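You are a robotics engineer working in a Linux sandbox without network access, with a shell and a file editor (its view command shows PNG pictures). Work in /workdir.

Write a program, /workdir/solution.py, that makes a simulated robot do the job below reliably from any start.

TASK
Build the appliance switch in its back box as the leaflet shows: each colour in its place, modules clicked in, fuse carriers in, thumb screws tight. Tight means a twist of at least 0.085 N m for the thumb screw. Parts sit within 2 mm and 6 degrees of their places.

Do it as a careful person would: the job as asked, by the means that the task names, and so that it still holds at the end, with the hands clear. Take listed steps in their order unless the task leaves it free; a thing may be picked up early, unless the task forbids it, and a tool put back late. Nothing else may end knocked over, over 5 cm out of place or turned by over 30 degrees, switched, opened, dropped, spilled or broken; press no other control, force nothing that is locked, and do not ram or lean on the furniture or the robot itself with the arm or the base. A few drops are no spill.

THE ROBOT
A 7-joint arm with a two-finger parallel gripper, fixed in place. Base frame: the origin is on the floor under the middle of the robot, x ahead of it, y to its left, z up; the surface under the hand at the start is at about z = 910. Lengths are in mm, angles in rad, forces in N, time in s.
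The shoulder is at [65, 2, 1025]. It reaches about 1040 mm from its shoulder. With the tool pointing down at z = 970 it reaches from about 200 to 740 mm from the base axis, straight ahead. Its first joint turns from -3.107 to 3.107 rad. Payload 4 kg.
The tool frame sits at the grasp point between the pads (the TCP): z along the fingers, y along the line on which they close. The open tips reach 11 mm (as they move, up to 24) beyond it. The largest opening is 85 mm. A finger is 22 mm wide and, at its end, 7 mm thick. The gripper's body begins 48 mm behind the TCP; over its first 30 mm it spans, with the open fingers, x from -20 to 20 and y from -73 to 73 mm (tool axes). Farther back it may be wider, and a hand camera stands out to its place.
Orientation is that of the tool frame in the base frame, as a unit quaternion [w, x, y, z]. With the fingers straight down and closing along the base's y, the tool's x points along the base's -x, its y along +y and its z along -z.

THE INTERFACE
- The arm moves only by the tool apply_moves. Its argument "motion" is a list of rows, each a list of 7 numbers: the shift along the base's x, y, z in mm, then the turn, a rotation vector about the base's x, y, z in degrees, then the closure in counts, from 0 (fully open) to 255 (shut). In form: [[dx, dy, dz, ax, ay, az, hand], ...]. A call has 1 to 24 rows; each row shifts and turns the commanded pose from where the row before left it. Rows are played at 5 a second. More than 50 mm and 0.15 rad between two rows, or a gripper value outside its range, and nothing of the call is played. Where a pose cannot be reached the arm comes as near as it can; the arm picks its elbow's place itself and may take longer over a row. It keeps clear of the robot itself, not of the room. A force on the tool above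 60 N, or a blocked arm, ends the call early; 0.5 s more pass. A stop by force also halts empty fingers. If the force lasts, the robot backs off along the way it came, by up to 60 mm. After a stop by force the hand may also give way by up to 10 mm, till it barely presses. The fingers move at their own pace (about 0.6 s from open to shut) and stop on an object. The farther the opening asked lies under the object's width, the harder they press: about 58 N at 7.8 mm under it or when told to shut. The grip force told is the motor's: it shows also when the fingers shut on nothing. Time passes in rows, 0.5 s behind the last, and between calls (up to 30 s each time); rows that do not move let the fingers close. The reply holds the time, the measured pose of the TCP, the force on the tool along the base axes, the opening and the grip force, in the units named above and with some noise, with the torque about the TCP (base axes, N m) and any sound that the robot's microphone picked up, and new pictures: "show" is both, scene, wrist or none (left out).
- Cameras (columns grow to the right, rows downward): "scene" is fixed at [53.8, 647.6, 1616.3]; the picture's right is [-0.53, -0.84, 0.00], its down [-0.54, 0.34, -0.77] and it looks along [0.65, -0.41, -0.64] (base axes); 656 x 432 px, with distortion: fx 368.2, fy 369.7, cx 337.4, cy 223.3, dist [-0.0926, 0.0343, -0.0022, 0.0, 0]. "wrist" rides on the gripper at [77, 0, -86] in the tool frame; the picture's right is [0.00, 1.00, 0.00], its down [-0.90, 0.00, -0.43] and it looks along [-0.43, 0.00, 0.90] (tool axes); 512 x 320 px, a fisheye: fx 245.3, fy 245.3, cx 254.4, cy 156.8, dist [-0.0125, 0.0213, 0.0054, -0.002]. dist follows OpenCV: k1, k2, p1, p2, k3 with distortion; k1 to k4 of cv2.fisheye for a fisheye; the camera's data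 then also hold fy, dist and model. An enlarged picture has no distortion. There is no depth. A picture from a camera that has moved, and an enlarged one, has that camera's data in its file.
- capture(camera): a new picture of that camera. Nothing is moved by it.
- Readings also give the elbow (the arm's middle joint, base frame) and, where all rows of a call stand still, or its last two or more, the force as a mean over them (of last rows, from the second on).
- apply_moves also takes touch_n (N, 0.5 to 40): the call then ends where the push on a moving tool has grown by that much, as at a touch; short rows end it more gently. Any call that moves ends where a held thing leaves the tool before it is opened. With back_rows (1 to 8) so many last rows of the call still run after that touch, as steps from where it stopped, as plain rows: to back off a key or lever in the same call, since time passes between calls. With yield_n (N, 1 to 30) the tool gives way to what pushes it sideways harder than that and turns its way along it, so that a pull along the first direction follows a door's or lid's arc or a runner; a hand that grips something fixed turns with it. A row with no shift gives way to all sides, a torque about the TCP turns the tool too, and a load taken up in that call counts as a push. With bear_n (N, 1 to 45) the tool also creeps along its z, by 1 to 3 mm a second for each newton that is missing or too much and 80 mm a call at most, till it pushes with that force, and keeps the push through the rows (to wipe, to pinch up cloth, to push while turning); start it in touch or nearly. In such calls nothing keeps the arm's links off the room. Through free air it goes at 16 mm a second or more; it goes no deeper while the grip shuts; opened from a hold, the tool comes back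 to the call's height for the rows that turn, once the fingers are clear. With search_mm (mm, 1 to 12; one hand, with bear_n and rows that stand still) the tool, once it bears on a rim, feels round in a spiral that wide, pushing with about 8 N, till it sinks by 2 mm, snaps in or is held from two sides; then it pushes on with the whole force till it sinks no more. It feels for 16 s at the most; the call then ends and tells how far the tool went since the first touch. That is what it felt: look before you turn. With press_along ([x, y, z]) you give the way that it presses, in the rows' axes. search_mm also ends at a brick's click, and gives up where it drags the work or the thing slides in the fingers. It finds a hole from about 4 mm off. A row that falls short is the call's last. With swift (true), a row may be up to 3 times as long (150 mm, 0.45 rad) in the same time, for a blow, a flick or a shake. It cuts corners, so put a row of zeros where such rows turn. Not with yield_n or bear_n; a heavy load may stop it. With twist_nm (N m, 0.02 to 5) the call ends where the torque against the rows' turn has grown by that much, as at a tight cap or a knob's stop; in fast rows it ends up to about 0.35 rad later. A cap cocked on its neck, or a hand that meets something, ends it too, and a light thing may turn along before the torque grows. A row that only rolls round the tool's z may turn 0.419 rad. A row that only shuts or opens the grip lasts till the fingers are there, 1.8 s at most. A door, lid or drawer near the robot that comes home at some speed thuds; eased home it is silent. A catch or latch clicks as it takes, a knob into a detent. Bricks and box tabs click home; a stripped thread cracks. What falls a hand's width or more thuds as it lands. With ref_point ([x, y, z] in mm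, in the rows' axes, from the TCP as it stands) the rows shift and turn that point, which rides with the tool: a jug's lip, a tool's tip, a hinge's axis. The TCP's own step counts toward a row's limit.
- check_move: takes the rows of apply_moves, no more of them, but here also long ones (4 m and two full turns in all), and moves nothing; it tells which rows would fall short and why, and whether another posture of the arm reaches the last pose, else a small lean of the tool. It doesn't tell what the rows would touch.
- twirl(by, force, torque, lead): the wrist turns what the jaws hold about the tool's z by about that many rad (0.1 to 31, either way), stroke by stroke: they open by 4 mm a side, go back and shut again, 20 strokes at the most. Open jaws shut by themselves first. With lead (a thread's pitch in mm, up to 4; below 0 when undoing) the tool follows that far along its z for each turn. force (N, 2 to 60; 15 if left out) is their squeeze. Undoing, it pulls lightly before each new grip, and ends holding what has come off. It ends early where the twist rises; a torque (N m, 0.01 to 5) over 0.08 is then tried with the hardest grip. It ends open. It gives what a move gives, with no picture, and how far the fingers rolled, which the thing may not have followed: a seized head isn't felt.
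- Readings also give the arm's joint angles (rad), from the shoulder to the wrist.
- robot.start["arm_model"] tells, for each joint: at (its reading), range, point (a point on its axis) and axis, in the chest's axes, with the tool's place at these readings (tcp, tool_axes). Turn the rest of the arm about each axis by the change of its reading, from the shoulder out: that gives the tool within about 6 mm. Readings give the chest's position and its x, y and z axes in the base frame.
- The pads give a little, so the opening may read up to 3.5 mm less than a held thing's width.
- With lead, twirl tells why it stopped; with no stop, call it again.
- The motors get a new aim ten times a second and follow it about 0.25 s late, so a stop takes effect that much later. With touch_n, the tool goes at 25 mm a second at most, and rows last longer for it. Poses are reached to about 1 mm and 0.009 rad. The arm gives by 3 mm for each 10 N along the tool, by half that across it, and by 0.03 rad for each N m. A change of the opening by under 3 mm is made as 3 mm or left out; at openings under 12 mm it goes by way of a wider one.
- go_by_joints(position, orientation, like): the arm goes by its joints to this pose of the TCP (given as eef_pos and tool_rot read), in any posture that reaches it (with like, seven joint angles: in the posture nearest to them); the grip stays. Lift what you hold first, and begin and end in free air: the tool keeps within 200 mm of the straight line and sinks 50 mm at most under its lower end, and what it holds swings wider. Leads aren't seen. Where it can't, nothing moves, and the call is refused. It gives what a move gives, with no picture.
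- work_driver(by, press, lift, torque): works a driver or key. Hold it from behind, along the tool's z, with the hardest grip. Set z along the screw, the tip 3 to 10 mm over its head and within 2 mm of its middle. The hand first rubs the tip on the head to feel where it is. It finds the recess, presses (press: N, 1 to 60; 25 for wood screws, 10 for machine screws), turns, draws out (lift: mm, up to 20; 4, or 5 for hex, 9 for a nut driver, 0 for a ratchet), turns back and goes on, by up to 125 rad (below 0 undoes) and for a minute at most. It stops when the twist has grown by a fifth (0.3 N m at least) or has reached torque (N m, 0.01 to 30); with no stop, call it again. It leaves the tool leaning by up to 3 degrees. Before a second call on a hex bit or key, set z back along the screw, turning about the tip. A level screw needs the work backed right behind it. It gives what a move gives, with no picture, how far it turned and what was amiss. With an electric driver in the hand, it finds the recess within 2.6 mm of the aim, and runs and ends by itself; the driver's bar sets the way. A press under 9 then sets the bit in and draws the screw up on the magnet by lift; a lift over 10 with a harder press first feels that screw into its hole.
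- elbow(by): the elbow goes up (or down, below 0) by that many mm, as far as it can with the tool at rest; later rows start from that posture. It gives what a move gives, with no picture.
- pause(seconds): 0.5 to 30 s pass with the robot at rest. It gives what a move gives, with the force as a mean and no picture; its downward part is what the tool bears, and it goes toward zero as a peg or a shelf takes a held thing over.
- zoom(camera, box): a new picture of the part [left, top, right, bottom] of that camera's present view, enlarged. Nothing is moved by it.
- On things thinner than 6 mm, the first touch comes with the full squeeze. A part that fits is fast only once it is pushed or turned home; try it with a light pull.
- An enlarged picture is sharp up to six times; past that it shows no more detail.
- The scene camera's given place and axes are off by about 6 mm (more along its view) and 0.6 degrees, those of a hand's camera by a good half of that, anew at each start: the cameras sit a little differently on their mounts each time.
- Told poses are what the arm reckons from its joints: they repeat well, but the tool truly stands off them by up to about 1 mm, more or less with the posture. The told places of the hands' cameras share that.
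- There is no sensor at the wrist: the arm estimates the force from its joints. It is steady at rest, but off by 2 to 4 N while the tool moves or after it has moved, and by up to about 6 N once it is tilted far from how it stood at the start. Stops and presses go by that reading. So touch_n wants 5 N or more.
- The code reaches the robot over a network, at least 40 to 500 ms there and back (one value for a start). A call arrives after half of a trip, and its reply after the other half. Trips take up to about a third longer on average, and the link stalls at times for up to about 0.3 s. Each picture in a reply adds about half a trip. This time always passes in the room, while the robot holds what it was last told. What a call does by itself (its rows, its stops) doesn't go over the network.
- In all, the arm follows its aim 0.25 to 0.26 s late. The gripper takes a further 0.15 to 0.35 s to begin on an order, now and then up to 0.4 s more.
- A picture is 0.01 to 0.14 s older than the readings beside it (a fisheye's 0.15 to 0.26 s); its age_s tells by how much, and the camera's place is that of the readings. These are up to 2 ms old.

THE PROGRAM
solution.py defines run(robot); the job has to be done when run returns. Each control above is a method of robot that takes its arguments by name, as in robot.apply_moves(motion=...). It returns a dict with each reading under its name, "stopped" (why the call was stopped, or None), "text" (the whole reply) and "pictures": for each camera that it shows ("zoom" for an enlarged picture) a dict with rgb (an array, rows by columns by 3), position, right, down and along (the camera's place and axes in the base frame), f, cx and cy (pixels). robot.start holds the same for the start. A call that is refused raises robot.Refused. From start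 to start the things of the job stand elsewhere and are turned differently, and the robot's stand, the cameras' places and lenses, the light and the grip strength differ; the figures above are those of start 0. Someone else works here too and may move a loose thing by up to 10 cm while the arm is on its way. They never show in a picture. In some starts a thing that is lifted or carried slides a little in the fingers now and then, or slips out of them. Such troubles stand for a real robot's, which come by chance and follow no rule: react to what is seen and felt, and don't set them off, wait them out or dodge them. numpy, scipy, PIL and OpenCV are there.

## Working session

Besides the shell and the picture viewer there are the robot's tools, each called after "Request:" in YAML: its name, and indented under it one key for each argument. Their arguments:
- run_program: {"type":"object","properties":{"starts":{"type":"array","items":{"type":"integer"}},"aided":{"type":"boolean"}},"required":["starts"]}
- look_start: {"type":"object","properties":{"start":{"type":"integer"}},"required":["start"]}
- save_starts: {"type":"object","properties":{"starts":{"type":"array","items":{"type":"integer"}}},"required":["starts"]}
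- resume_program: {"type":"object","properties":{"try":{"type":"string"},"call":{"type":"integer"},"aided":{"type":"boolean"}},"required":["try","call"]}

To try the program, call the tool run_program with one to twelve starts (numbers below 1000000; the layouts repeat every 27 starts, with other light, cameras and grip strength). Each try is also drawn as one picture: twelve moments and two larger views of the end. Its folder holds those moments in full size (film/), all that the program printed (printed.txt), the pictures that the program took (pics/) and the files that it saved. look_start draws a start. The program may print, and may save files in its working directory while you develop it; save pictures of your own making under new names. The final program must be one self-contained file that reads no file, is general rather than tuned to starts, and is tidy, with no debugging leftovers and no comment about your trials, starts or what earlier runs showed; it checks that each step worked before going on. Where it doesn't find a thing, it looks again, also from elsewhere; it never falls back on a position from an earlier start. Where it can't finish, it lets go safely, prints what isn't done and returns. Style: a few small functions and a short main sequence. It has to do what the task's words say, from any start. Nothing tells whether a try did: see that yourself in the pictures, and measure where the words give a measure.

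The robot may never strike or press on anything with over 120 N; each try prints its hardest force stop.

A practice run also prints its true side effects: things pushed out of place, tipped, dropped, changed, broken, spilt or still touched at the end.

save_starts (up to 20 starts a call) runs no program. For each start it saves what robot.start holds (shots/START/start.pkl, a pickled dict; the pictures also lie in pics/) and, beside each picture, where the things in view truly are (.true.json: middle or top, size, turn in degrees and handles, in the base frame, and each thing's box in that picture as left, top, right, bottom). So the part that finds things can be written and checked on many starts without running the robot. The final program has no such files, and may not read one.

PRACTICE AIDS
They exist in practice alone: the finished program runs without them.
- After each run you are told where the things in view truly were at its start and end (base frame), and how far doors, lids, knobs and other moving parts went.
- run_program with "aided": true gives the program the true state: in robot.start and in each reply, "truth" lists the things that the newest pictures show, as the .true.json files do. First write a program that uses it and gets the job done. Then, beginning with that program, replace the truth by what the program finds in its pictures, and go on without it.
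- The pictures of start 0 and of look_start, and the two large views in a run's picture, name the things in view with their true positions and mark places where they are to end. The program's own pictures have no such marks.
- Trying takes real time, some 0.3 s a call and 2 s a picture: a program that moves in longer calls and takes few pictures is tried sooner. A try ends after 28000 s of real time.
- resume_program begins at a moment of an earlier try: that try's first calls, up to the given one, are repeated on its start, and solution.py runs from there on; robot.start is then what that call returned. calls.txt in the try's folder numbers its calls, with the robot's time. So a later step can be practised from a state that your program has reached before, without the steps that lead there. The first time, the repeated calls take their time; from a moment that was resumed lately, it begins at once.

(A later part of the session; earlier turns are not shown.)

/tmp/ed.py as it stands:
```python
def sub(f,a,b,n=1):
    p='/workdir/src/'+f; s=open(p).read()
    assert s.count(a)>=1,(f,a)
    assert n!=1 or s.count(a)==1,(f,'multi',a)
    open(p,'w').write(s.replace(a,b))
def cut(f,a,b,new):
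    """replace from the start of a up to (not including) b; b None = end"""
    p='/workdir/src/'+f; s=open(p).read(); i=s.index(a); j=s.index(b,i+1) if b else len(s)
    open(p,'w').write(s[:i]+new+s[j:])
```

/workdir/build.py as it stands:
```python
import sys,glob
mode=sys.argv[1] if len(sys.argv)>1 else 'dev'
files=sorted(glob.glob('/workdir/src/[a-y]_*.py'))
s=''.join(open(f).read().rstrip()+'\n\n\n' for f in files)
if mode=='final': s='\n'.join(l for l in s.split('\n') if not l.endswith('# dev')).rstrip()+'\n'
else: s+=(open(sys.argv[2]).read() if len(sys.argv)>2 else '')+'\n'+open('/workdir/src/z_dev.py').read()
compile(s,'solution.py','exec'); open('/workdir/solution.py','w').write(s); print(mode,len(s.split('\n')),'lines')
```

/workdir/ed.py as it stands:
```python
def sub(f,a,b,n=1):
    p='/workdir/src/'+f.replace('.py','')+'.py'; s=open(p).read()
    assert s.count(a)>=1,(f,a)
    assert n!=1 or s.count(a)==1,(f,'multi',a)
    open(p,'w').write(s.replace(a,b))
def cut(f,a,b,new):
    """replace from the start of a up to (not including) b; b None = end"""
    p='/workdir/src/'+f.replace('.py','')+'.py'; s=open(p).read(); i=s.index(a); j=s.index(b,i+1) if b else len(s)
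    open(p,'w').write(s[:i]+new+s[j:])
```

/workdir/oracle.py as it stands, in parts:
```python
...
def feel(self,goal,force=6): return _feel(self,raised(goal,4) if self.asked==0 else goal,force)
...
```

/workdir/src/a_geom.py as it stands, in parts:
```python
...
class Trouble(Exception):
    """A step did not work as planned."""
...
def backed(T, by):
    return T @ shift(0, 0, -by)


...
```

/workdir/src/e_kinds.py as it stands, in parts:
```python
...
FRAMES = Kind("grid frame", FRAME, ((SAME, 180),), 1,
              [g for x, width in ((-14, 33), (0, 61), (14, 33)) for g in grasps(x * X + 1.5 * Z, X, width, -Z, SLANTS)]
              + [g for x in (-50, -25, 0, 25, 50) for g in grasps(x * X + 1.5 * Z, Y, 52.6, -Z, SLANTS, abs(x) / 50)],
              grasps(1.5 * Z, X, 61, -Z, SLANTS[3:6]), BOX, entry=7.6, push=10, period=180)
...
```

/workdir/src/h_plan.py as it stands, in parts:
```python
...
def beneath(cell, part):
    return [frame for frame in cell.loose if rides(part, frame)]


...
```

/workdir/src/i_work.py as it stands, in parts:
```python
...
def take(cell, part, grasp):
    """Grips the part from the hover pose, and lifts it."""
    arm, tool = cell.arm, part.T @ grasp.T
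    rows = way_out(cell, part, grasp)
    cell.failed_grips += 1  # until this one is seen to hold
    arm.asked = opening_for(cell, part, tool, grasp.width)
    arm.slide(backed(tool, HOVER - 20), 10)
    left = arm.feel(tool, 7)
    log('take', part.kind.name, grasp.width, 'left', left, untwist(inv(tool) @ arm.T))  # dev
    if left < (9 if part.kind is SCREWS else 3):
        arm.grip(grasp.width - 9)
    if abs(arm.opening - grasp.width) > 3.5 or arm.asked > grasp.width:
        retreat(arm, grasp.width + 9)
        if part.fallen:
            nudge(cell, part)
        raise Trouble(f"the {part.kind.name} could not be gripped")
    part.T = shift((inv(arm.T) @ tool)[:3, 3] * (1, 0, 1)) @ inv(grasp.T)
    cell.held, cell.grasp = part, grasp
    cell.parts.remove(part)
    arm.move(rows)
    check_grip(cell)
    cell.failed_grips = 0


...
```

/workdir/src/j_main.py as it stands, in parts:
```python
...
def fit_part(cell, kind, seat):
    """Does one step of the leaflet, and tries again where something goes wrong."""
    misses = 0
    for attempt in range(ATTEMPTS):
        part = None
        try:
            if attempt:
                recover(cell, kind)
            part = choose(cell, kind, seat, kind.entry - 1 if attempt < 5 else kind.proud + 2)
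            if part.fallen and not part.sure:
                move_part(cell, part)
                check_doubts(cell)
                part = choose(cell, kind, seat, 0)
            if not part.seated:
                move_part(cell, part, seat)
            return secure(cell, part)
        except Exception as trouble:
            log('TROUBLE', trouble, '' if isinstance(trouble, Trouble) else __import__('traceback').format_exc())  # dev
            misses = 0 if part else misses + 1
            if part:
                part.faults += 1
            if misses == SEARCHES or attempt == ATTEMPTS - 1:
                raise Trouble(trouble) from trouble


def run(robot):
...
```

View /workdir/v/a.png

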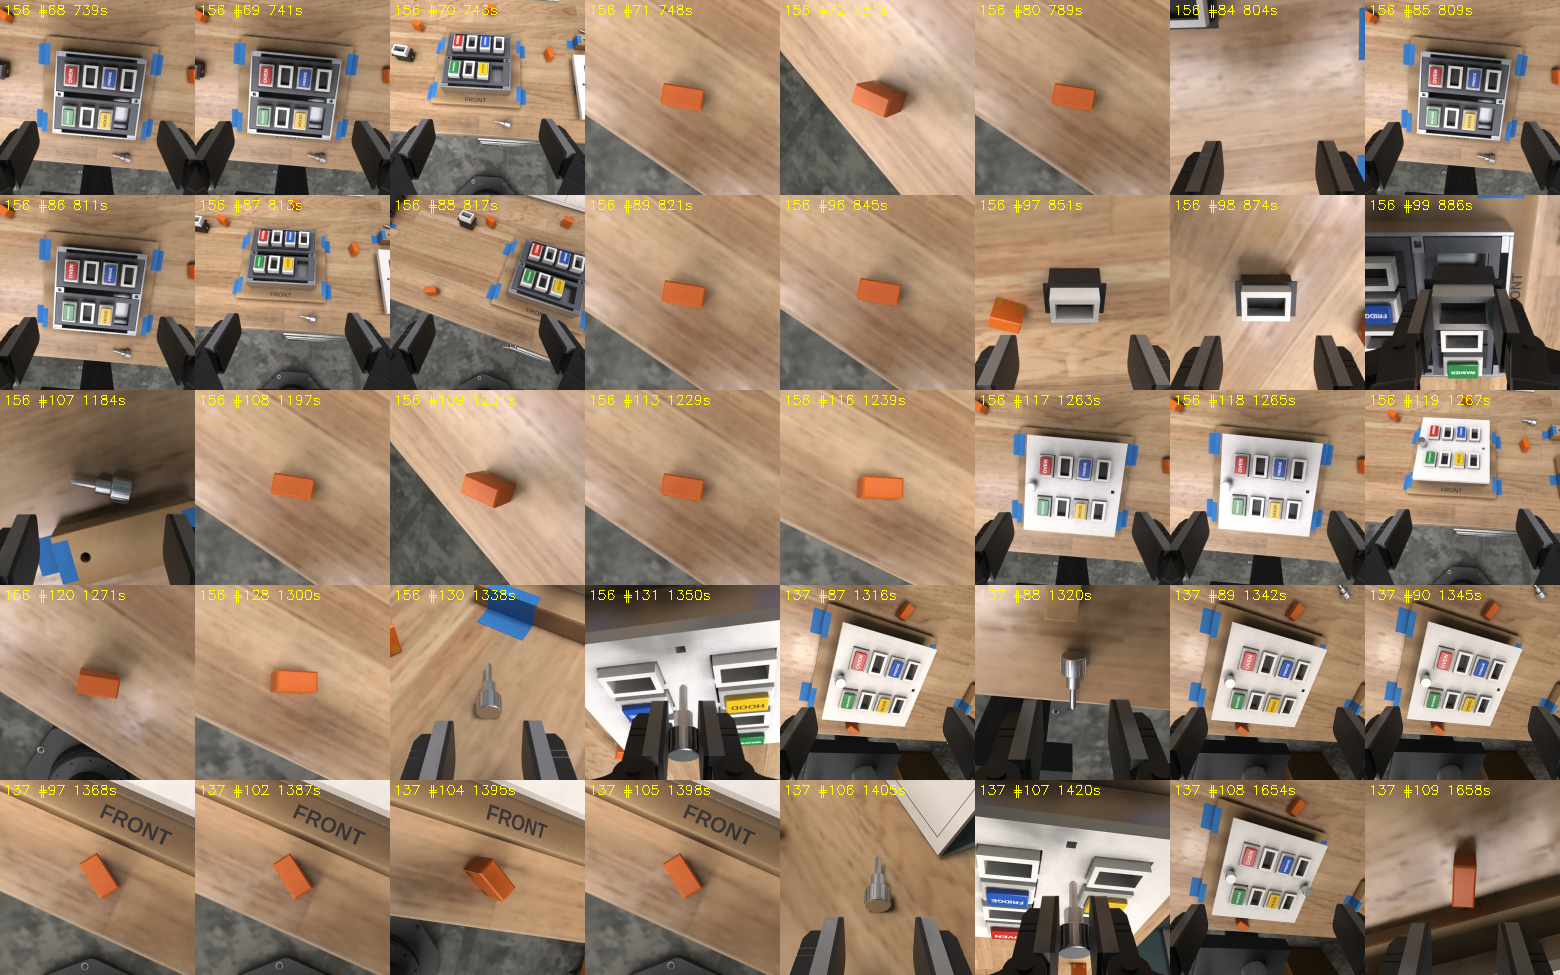

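```bash
cd /workdir; cat > /tmp/e3.py <<'E'
from ed import *
sub('i_work','''    left = arm.feel(tool, 7)
''','''    left = arm.feel(backed(tool, -4) if beneath(cell, part) else tool, 7)  # on a frame, a shank may lie low
''')
sub('j_main','''                raise Trouble(trouble) from trouble
''','''                raise Trouble(trouble) from trouble
            print(f"Trying again, as {trouble}.")
''')
E
./rx /tmp/e3.py; cat > /tmp/extra.py <<'E'
_fit_part = fit_part
def fit_part(cell, kind, seat):
    if kind is not FRAMES: raise Trouble("the test ends after the frames")
    _fit_part(cell, kind, seat)
E
python3 build.py dev /tmp/extra.py
```

```text
dev 1799 lines
```

Request:
run_program:
  starts: [146,119,38,143]
  aided: true

```text
start 146: the program ran to its end; ended at 208 s after 95 calls; force stops 0; side effects: none; picture: runs/029_start146/film.png
truly, at the start (base frame, mm): grid frame middle [540.0, -139.0, 914.0], turned -4.0 degrees; grid frame middle [734.0, -161.0, 914.0], turned 3.0 degrees; fuse carrier middle [751.0, -30.0, 922.0], turned -52.0 degrees; fuse carrier middle [696.0, 176.0, 922.0], turned 108.0 degrees; fuse carrier middle [734.0, 114.0, 922.0], turned -172.0 degrees; fuse carrier middle [614.0, 122.0, 922.0], turned -125.0 degrees; face plate middle [543.0, -285.0, 936.0], turned -90.0 degrees; red switch module middle [721.0, 278.0, 923.0], turned 117.0 degrees; fuse module middle [532.0, 359.0, 923.0], turned 176.0 degrees; blue switch module middle [508.0, 180.0, 923.0], turned -150.0 degrees; fuse module middle [631.0, 182.0, 923.0], turned -13.0 degrees; green switch module middle [627.0, 292.0, 923.0], turned -6.0 degrees; fuse module middle [462.0, 61.0, 923.0], turned -162.0 degrees; yellow switch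 module middle [740.0, 355.0, 923.0], turned -97.0 degrees; fuse module middle [537.0, 276.0, 923.0], turned 30.0 degrees; thumb screw middle [727.0, -175.0, 919.0], turned 61.0 degrees
truly, at the end (base frame, mm): grid frame middle [609.0, 0.0, 956.0], turned -90.0 degrees; grid frame middle [546.0, -1.0, 956.0], turned 90.0 degrees; fuse carrier middle [751.0, -30.0, 922.0], turned -52.0 degrees; fuse carrier middle [696.0, 176.0, 922.0], turned 108.0 degrees; fuse carrier middle [734.0, 114.0, 922.0], turned -172.0 degrees; fuse carrier middle [614.0, 122.0, 922.0], turned -125.0 degrees; face plate middle [543.0, -285.0, 936.0], turned -90.0 degrees; red switch module middle [721.0, 278.0, 923.0], turned 117.0 degrees; fuse module middle [532.0, 359.0, 923.0], turned 176.0 degrees; blue switch module middle [508.0, 180.0, 923.0], turned -150.0 degrees; fuse module middle [631.0, 182.0, 923.0], turned -13.0 degrees; green switch module middle [627.0, 292.0, 923.0], turned -6.0 degrees; fuse module middle [462.0, 61.0, 923.0], turned -162.0 degrees; yellow switch module middle [740.0, 355.0, 923.0], turned -97.0 degrees; fuse module middle [537.0, 276.0, 923.0], turned 30.0 degrees; thumb screw middle [615.0, -165.0, 917.0], turned 179.0 degrees
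Stopped, as the test ends after the frames. Not fitted: red switch, blue switch, green switch, yellow switch, fuse module, fuse module, fuse module, fuse module, face plate, thumb screw, thumb screw, fuse carrier, fuse carrier, fuse carrier, fuse carrier

start 119: the program ran to its end; ended at 279 s after 109 calls; force stops 0; side effects: none; picture: runs/029_start119/film.png
truly, at the start (base frame, mm): grid frame middle [540.0, -139.0, 914.0], turned -4.0 degrees; grid frame middle [734.0, -161.0, 914.0], turned 3.0 degrees; fuse carrier middle [751.0, -30.0, 922.0], turned -52.0 degrees; fuse carrier middle [696.0, 176.0, 922.0], turned 108.0 degrees; fuse carrier middle [734.0, 114.0, 922.0], turned -172.0 degrees; fuse carrier middle [614.0, 122.0, 922.0], turned -125.0 degrees; face plate middle [543.0, -285.0, 936.0], turned -90.0 degrees; red switch module middle [721.0, 278.0, 923.0], turned 117.0 degrees; fuse module middle [532.0, 359.0, 923.0], turned 176.0 degrees; blue switch module middle [508.0, 180.0, 923.0], turned -150.0 degrees; fuse module middle [631.0, 182.0, 923.0], turned -13.0 degrees; green switch module middle [627.0, 292.0, 923.0], turned -6.0 degrees; fuse module middle [462.0, 61.0, 923.0], turned -162.0 degrees; yellow switch module middle [740.0, 355.0, 923.0], turned -97.0 degrees; fuse module middle [537.0, 276.0, 923.0], turned 30.0 degrees; thumb screw middle [727.0, -175.0, 919.0], turned 61.0 degrees
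truly, at the end (base frame, mm): grid frame middle [610.0, 0.0, 956.0], turned -90.0 degrees; grid frame middle [547.0, 0.0, 956.0], turned -90.0 degrees; fuse carrier middle [751.0, -30.0, 922.0], turned -52.0 degrees; fuse carrier middle [696.0, 176.0, 922.0], turned 108.0 degrees; fuse carrier middle [734.0, 114.0, 922.0], turned -172.0 degrees; fuse carrier middle [614.0, 122.0, 922.0], turned -125.0 degrees; face plate middle [543.0, -285.0, 936.0], turned -90.0 degrees; red switch module middle [721.0, 278.0, 923.0], turned 117.0 degrees; fuse module middle [532.0, 359.0, 923.0], turned 176.0 degrees; blue switch module middle [508.0, 180.0, 923.0], turned -150.0 degrees; fuse module middle [631.0, 182.0, 923.0], turned -13.0 degrees; green switch module middle [627.0, 292.0, 923.0], turned -6.0 degrees; fuse module middle [462.0, 61.0, 923.0], turned -162.0 degrees; yellow switch module middle [740.0, 355.0, 923.0], turned -97.0 degrees; fuse module middle [537.0, 276.0, 923.0], turned 30.0 degrees; thumb screw middle [565.0, 142.0, 917.0], turned 59.0 degrees
Stopped, as the test ends after the frames. Not fitted: red switch, blue switch, green switch, yellow switch, fuse module, fuse module, fuse module, fuse module, face plate, thumb screw, thumb screw, fuse carrier, fuse carrier, fuse carrier, fuse carrier

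start 38: the program ran to its end; ended at 259 s after 113 calls; force stops 0; side effects: none; picture: runs/029_start38/film.png
truly, at the start (base frame, mm): grid frame middle [539.0, -139.0, 914.0], turned -4.0 degrees; grid frame middle [733.0, -161.0, 914.0], turned 3.0 degrees; fuse carrier middle [751.0, -31.0, 922.0], turned -52.0 degrees; fuse carrier middle [696.0, 176.0, 922.0], turned 108.0 degrees; fuse carrier middle [734.0, 114.0, 922.0], turned -172.0 degrees; fuse carrier middle [614.0, 122.0, 922.0], turned -125.0 degrees; face plate middle [543.0, -285.0, 936.0], turned -90.0 degrees; red switch module middle [721.0, 278.0, 923.0], turned 117.0 degrees; fuse module middle [533.0, 358.0, 923.0], turned 176.0 degrees; blue switch module middle [508.0, 180.0, 923.0], turned -150.0 degrees; fuse module middle [631.0, 182.0, 923.0], turned -13.0 degrees; green switch module middle [627.0, 292.0, 923.0], turned -6.0 degrees; fuse module middle [462.0, 61.0, 923.0], turned -162.0 degrees; yellow switch module middle [741.0, 355.0, 923.0], turned -97.0 degrees; fuse module middle [538.0, 276.0, 923.0], turned 30.0 degrees; thumb screw middle [696.0, -88.0, 917.0], turned -61.0 degrees
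truly, at the end (base frame, mm): grid frame middle [608.0, -1.0, 956.0], turned 90.0 degrees; grid frame middle [547.0, 0.0, 956.0], turned 90.0 degrees; fuse carrier middle [751.0, -31.0, 922.0], turned -52.0 degrees; fuse carrier middle [696.0, 176.0, 922.0], turned 108.0 degrees; fuse carrier middle [734.0, 114.0, 922.0], turned -172.0 degrees; fuse carrier middle [614.0, 122.0, 922.0], turned -125.0 degrees; face plate middle [543.0, -285.0, 936.0], turned -90.0 degrees; red switch module middle [721.0, 278.0, 923.0], turned 117.0 degrees; fuse module middle [533.0, 358.0, 923.0], turned 176.0 degrees; blue switch module middle [508.0, 180.0, 923.0], turned -150.0 degrees; fuse module middle [631.0, 182.0, 923.0], turned -13.0 degrees; green switch module middle [627.0, 292.0, 923.0], turned -6.0 degrees; fuse module middle [462.0, 61.0, 923.0], turned -162.0 degrees; yellow switch module middle [741.0, 355.0, 923.0], turned -97.0 degrees; fuse module middle [538.0, 276.0, 923.0], turned 30.0 degrees; thumb screw middle [617.0, -164.0, 917.0], turned 180.0 degrees
Trying again, as the move was stopped: stopped in row 9: the held thing left the tool; the commanded pose is now the measured one.
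Stopped, as the test ends after the frames. Not fitted: red switch, blue switch, green switch, yellow switch, fuse module, fuse module, fuse module, fuse module, face plate, thumb screw, thumb screw, fuse carrier, fuse carrier, fuse carrier, fuse carrier

start 143: the program ran to its end; ended at 240 s after 115 calls; force stops 0; side effects: none; picture: runs/029_start143/film.png
truly, at the start (base frame, mm): grid frame middle [541.0, -165.0, 914.0], turned -22.0 degrees; grid frame middle [713.0, -136.0, 914.0], turned -8.0 degrees; fuse carrier middle [753.0, -55.0, 922.0], turned 9.0 degrees; fuse carrier middle [506.0, 308.0, 922.0], turned -2.0 degrees; fuse carrier middle [682.0, 191.0, 922.0], turned -72.0 degrees; fuse carrier middle [605.0, 154.0, 922.0], turned 101.0 degrees; face plate middle [543.0, -285.0, 936.0], turned -90.0 degrees; red switch module middle [740.0, 30.0, 923.0], turned 106.0 degrees; fuse module middle [770.0, 283.0, 923.0], turned 163.0 degrees; blue switch module middle [562.0, 216.0, 923.0], turned 48.0 degrees; fuse module middle [622.0, 316.0, 923.0], turned 154.0 degrees; green switch module middle [637.0, 245.0, 923.0], turned 164.0 degrees; fuse module middle [479.0, 380.0, 923.0], turned -122.0 degrees; yellow switch module middle [478.0, 206.0, 923.0], turned 40.0 degrees; fuse module middle [557.0, 362.0, 923.0], turned 101.0 degrees; thumb screw middle [660.0, -132.0, 922.0], turned 74.0 degrees
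truly, at the end (base frame, mm): grid frame middle [546.0, 0.0, 956.0], turned 90.0 degrees; grid frame middle [609.0, 0.0, 956.0], turned 90.0 degrees; fuse carrier middle [753.0, -55.0, 922.0], turned 9.0 degrees; fuse carrier middle [506.0, 308.0, 922.0], turned -2.0 degrees; fuse carrier middle [682.0, 191.0, 922.0], turned -72.0 degrees; fuse carrier middle [605.0, 154.0, 922.0], turned 101.0 degrees; face plate middle [543.0, -285.0, 936.0], turned -90.0 degrees; red switch module middle [740.0, 30.0, 923.0], turned 106.0 degrees; fuse module middle [770.0, 283.0, 923.0], turned 163.0 degrees; blue switch module middle [562.0, 216.0, 923.0], turned 48.0 degrees; fuse module middle [622.0, 316.0, 923.0], turned 154.0 degrees; green switch module middle [637.0, 245.0, 923.0], turned 164.0 degrees; fuse module middle [479.0, 380.0, 923.0], turned -122.0 degrees; yellow switch module middle [478.0, 206.0, 923.0], turned 40.0 degrees; fuse module middle [557.0, 362.0, 923.0], turned 101.0 degrees; thumb screw middle [736.0, -222.0, 917.0], turned -1.0 degrees
Stopped, as the test ends after the frames. Not fitted: red switch, blue switch, green switch, yellow switch, fuse module, fuse module, fuse module, fuse module, face plate, thumb screw, thumb screw, fuse carrier, fuse carrier, fuse carrier, fuse carrier
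```

```bash
cd /workdir; for d in runs/029_start*; do echo == $d; grep -v "\]    \." $d/log.txt | grep "take \|put down\|TROUBLE\|nudge" | cut -c1-170; done; grep -A3 "take thumb screw" runs/029_start146/log.txt | cut -c1-150; grep -A3 "take thumb screw" runs/029_start143/log.txt | cut -c1-150
```

```text
== runs/029_start119
[52 136s] take grid frame 61 left 0.38 [-0.23  0.3   0.05 -0.11 -0.29 -0.08]
[74 194s] take thumb screw 3.5 left 4.25 [ 3.77  0.23  2.05  0.58 -0.06  0.22]
[78 208s] put down thumb screw -3.02 [-131.38   -4.77    7.07   87.83  -23.13  -23.13]
[86 230s] take grid frame 52.6 left 0.46 [-0.08  0.21  0.4   0.03 -0.14  0.17]
[90 239s] put down grid frame -0.97 [160.  160.    0.   -0.    0.   30.5]
[96 254s] take grid frame 61 left 0.47 [ 0.32 -0.3   0.15 -0.05 -0.07 -0.04]
== runs/029_start143
[64 140s] take thumb screw 3.5 left 1.06 [ 0.71  0.47  3.38 -0.03  0.05  0.2 ]
[68 149s] put down thumb screw -0.27 [202.5  159.99   7.07  69.26  69.32  69.32]
[76 169s] take grid frame 52.6 left 0.5 [ 0.46 -0.13  0.15 -0.23 -0.15  0.1 ]
[80 176s] put down grid frame -0.76 [140.   160.     0.    -0.     0.   120.05]
[86 189s] take grid frame 61 left 0.38 [-0.19 -0.15  0.3   0.25  0.04 -0.24]
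[102 218s] take grid frame 61 left 0.44 [ 0.07 -0.29 -0.33 -0.04  0.01 -0.17]
== runs/029_start146
[52 118s] take grid frame 61 left 0.43 [ 0.19  0.37 -0.13  0.14 -0.06 -0.07]
[70 153s] take thumb screw 3.5 left 1.48 [0.56 0.23 2.65 0.1  0.08 0.14]
[74 163s] put down thumb screw 0.06 [142.5   40.09   7.07  69.42  69.08  69.07]
[80 177s] take grid frame 61 left 0.73 [ 0.41 -0.13  0.59  0.17 -0.02 -0.09]
== runs/029_start38
[53 114s] take grid frame 61 left 0.62 [ 0.08  0.08  0.61 -0.21 -0.04 -0.03]
[56 120s] TROUBLE the move was stopped: stopped in row 9: the held thing left the tool; the commanded pose is now the measured one 
[67 168s] take grid frame 61 left 1.14 [-0.16  0.63  0.94 -0.37 -0.14  0.08]
[87 210s] take thumb screw 3.5 left 1.88 [ 0.42 -0.16  2.17  0.07  0.17  0.06]
[91 219s] put down thumb screw -0.34 [142.5   39.9    7.07  69.13  69.51  69.51]
[98 235s] take grid frame 61 left 0.76 [ 0.74  0.03  0.15 -0.01  0.2   0.02]
[70 153s] take thumb screw 3.5 left 1.48 [0.56 0.23 2.65 0.1  0.08 0.14]
[71 154s]    . ('apply_moves', {}, 1) [738.1, -185.1, 943.1] F [1.3, -0.4, 5.0] op 3.6 q3 0.45 
[72 156s]    . ('apply_moves', {}, 5) [736.8, -184.4, 985.2] F [0.7, 0.0, 0.9] op 3.6 q3 0.45 
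[73 160s]    . ('apply_moves', {}, 19) [618.4, -141.8, 964.1] F [0.9, -0.3, 0.1] op 3.6 q3 -0.08 
[64 140s] take thumb screw 3.5 left 1.06 [ 0.71  0.47  3.38 -0.03  0.05  0.2 ]
[65 141s]    . ('apply_moves', {}, 1) [645.8, -128.2, 944.2] F [-1.1, -1.3, 3.7] op 3.6 q3 0.03 
[66 143s]    . ('apply_moves', {}, 5) [644.1, -126.5, 991.7] F [-0.5, 0.3, -1.1] op 3.6 q3 0.01 
[67 146s]    . ('apply_moves', {}, 14) [737.5, -201.1, 965.0] F [0.1, 0.3, 1.2] op 3.6 q3 0.61 
```

```bash
cd /workdir; python3 build.py final; python3 /tmp/lint.py; awk 'length>120{print FNR": "length}' solution.py; diff old/solution_028.py solution.py
```

```text
final 1720 lines
unused def run
[]
1334c1334
<     left = arm.feel(tool, 7)
---
>     left = arm.feel(backed(tool, -4) if beneath(cell, part) else tool, 7)  # on a frame, a shank may lie low
1702a1703
>             print(f"Trying again, as {trouble}.")
```

```bash
cd /workdir; cp -r src old/src_030; cp solution.py old/solution_030.py; md5sum solution.py; tail -48 solution.py | head -48 | tail -42
```

```text
c3f75d199041bd6f076427d086de0cfb  solution.py
                                        norm((part.T - seat)[:3, 3])))


def fit_part(cell, kind, seat):
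    """Does one step of the leaflet, and tries again where something goes wrong."""
    misses = 0
    for attempt in range(ATTEMPTS):
        part = None
        try:
            if attempt:
                recover(cell, kind)
            part = choose(cell, kind, seat, kind.entry - 1 if attempt < 5 else kind.proud + 2)
            if part.fallen and not part.sure:
                move_part(cell, part)
                check_doubts(cell)
                part = choose(cell, kind, seat, 0)
            if not part.seated:
                move_part(cell, part, seat)
            return secure(cell, part)
        except Exception as trouble:
            misses = 0 if part else misses + 1
            if part:
                part.faults += 1
            if misses == SEARCHES or attempt == ATTEMPTS - 1:
                raise Trouble(trouble) from trouble
            print(f"Trying again, as {trouble}.")


def run(robot):
    cell, steps = Cell(robot), list(STEPS)
    try:
        find_bench(cell)
        place_leaflet(cell)
        cell.at_first = survey(cell, thorough=True)
        cell.before = overview(cell)
        while steps:
            fit_part(cell, steps[0][0], cell.bench @ steps[0][1])
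            steps.pop(0)
    except Trouble as trouble:
        print(f"Stopped, as {trouble}. Not fitted:", ", ".join(kind.name for kind, _ in steps))
    with suppress(Trouble):
        get_clear(cell)
```

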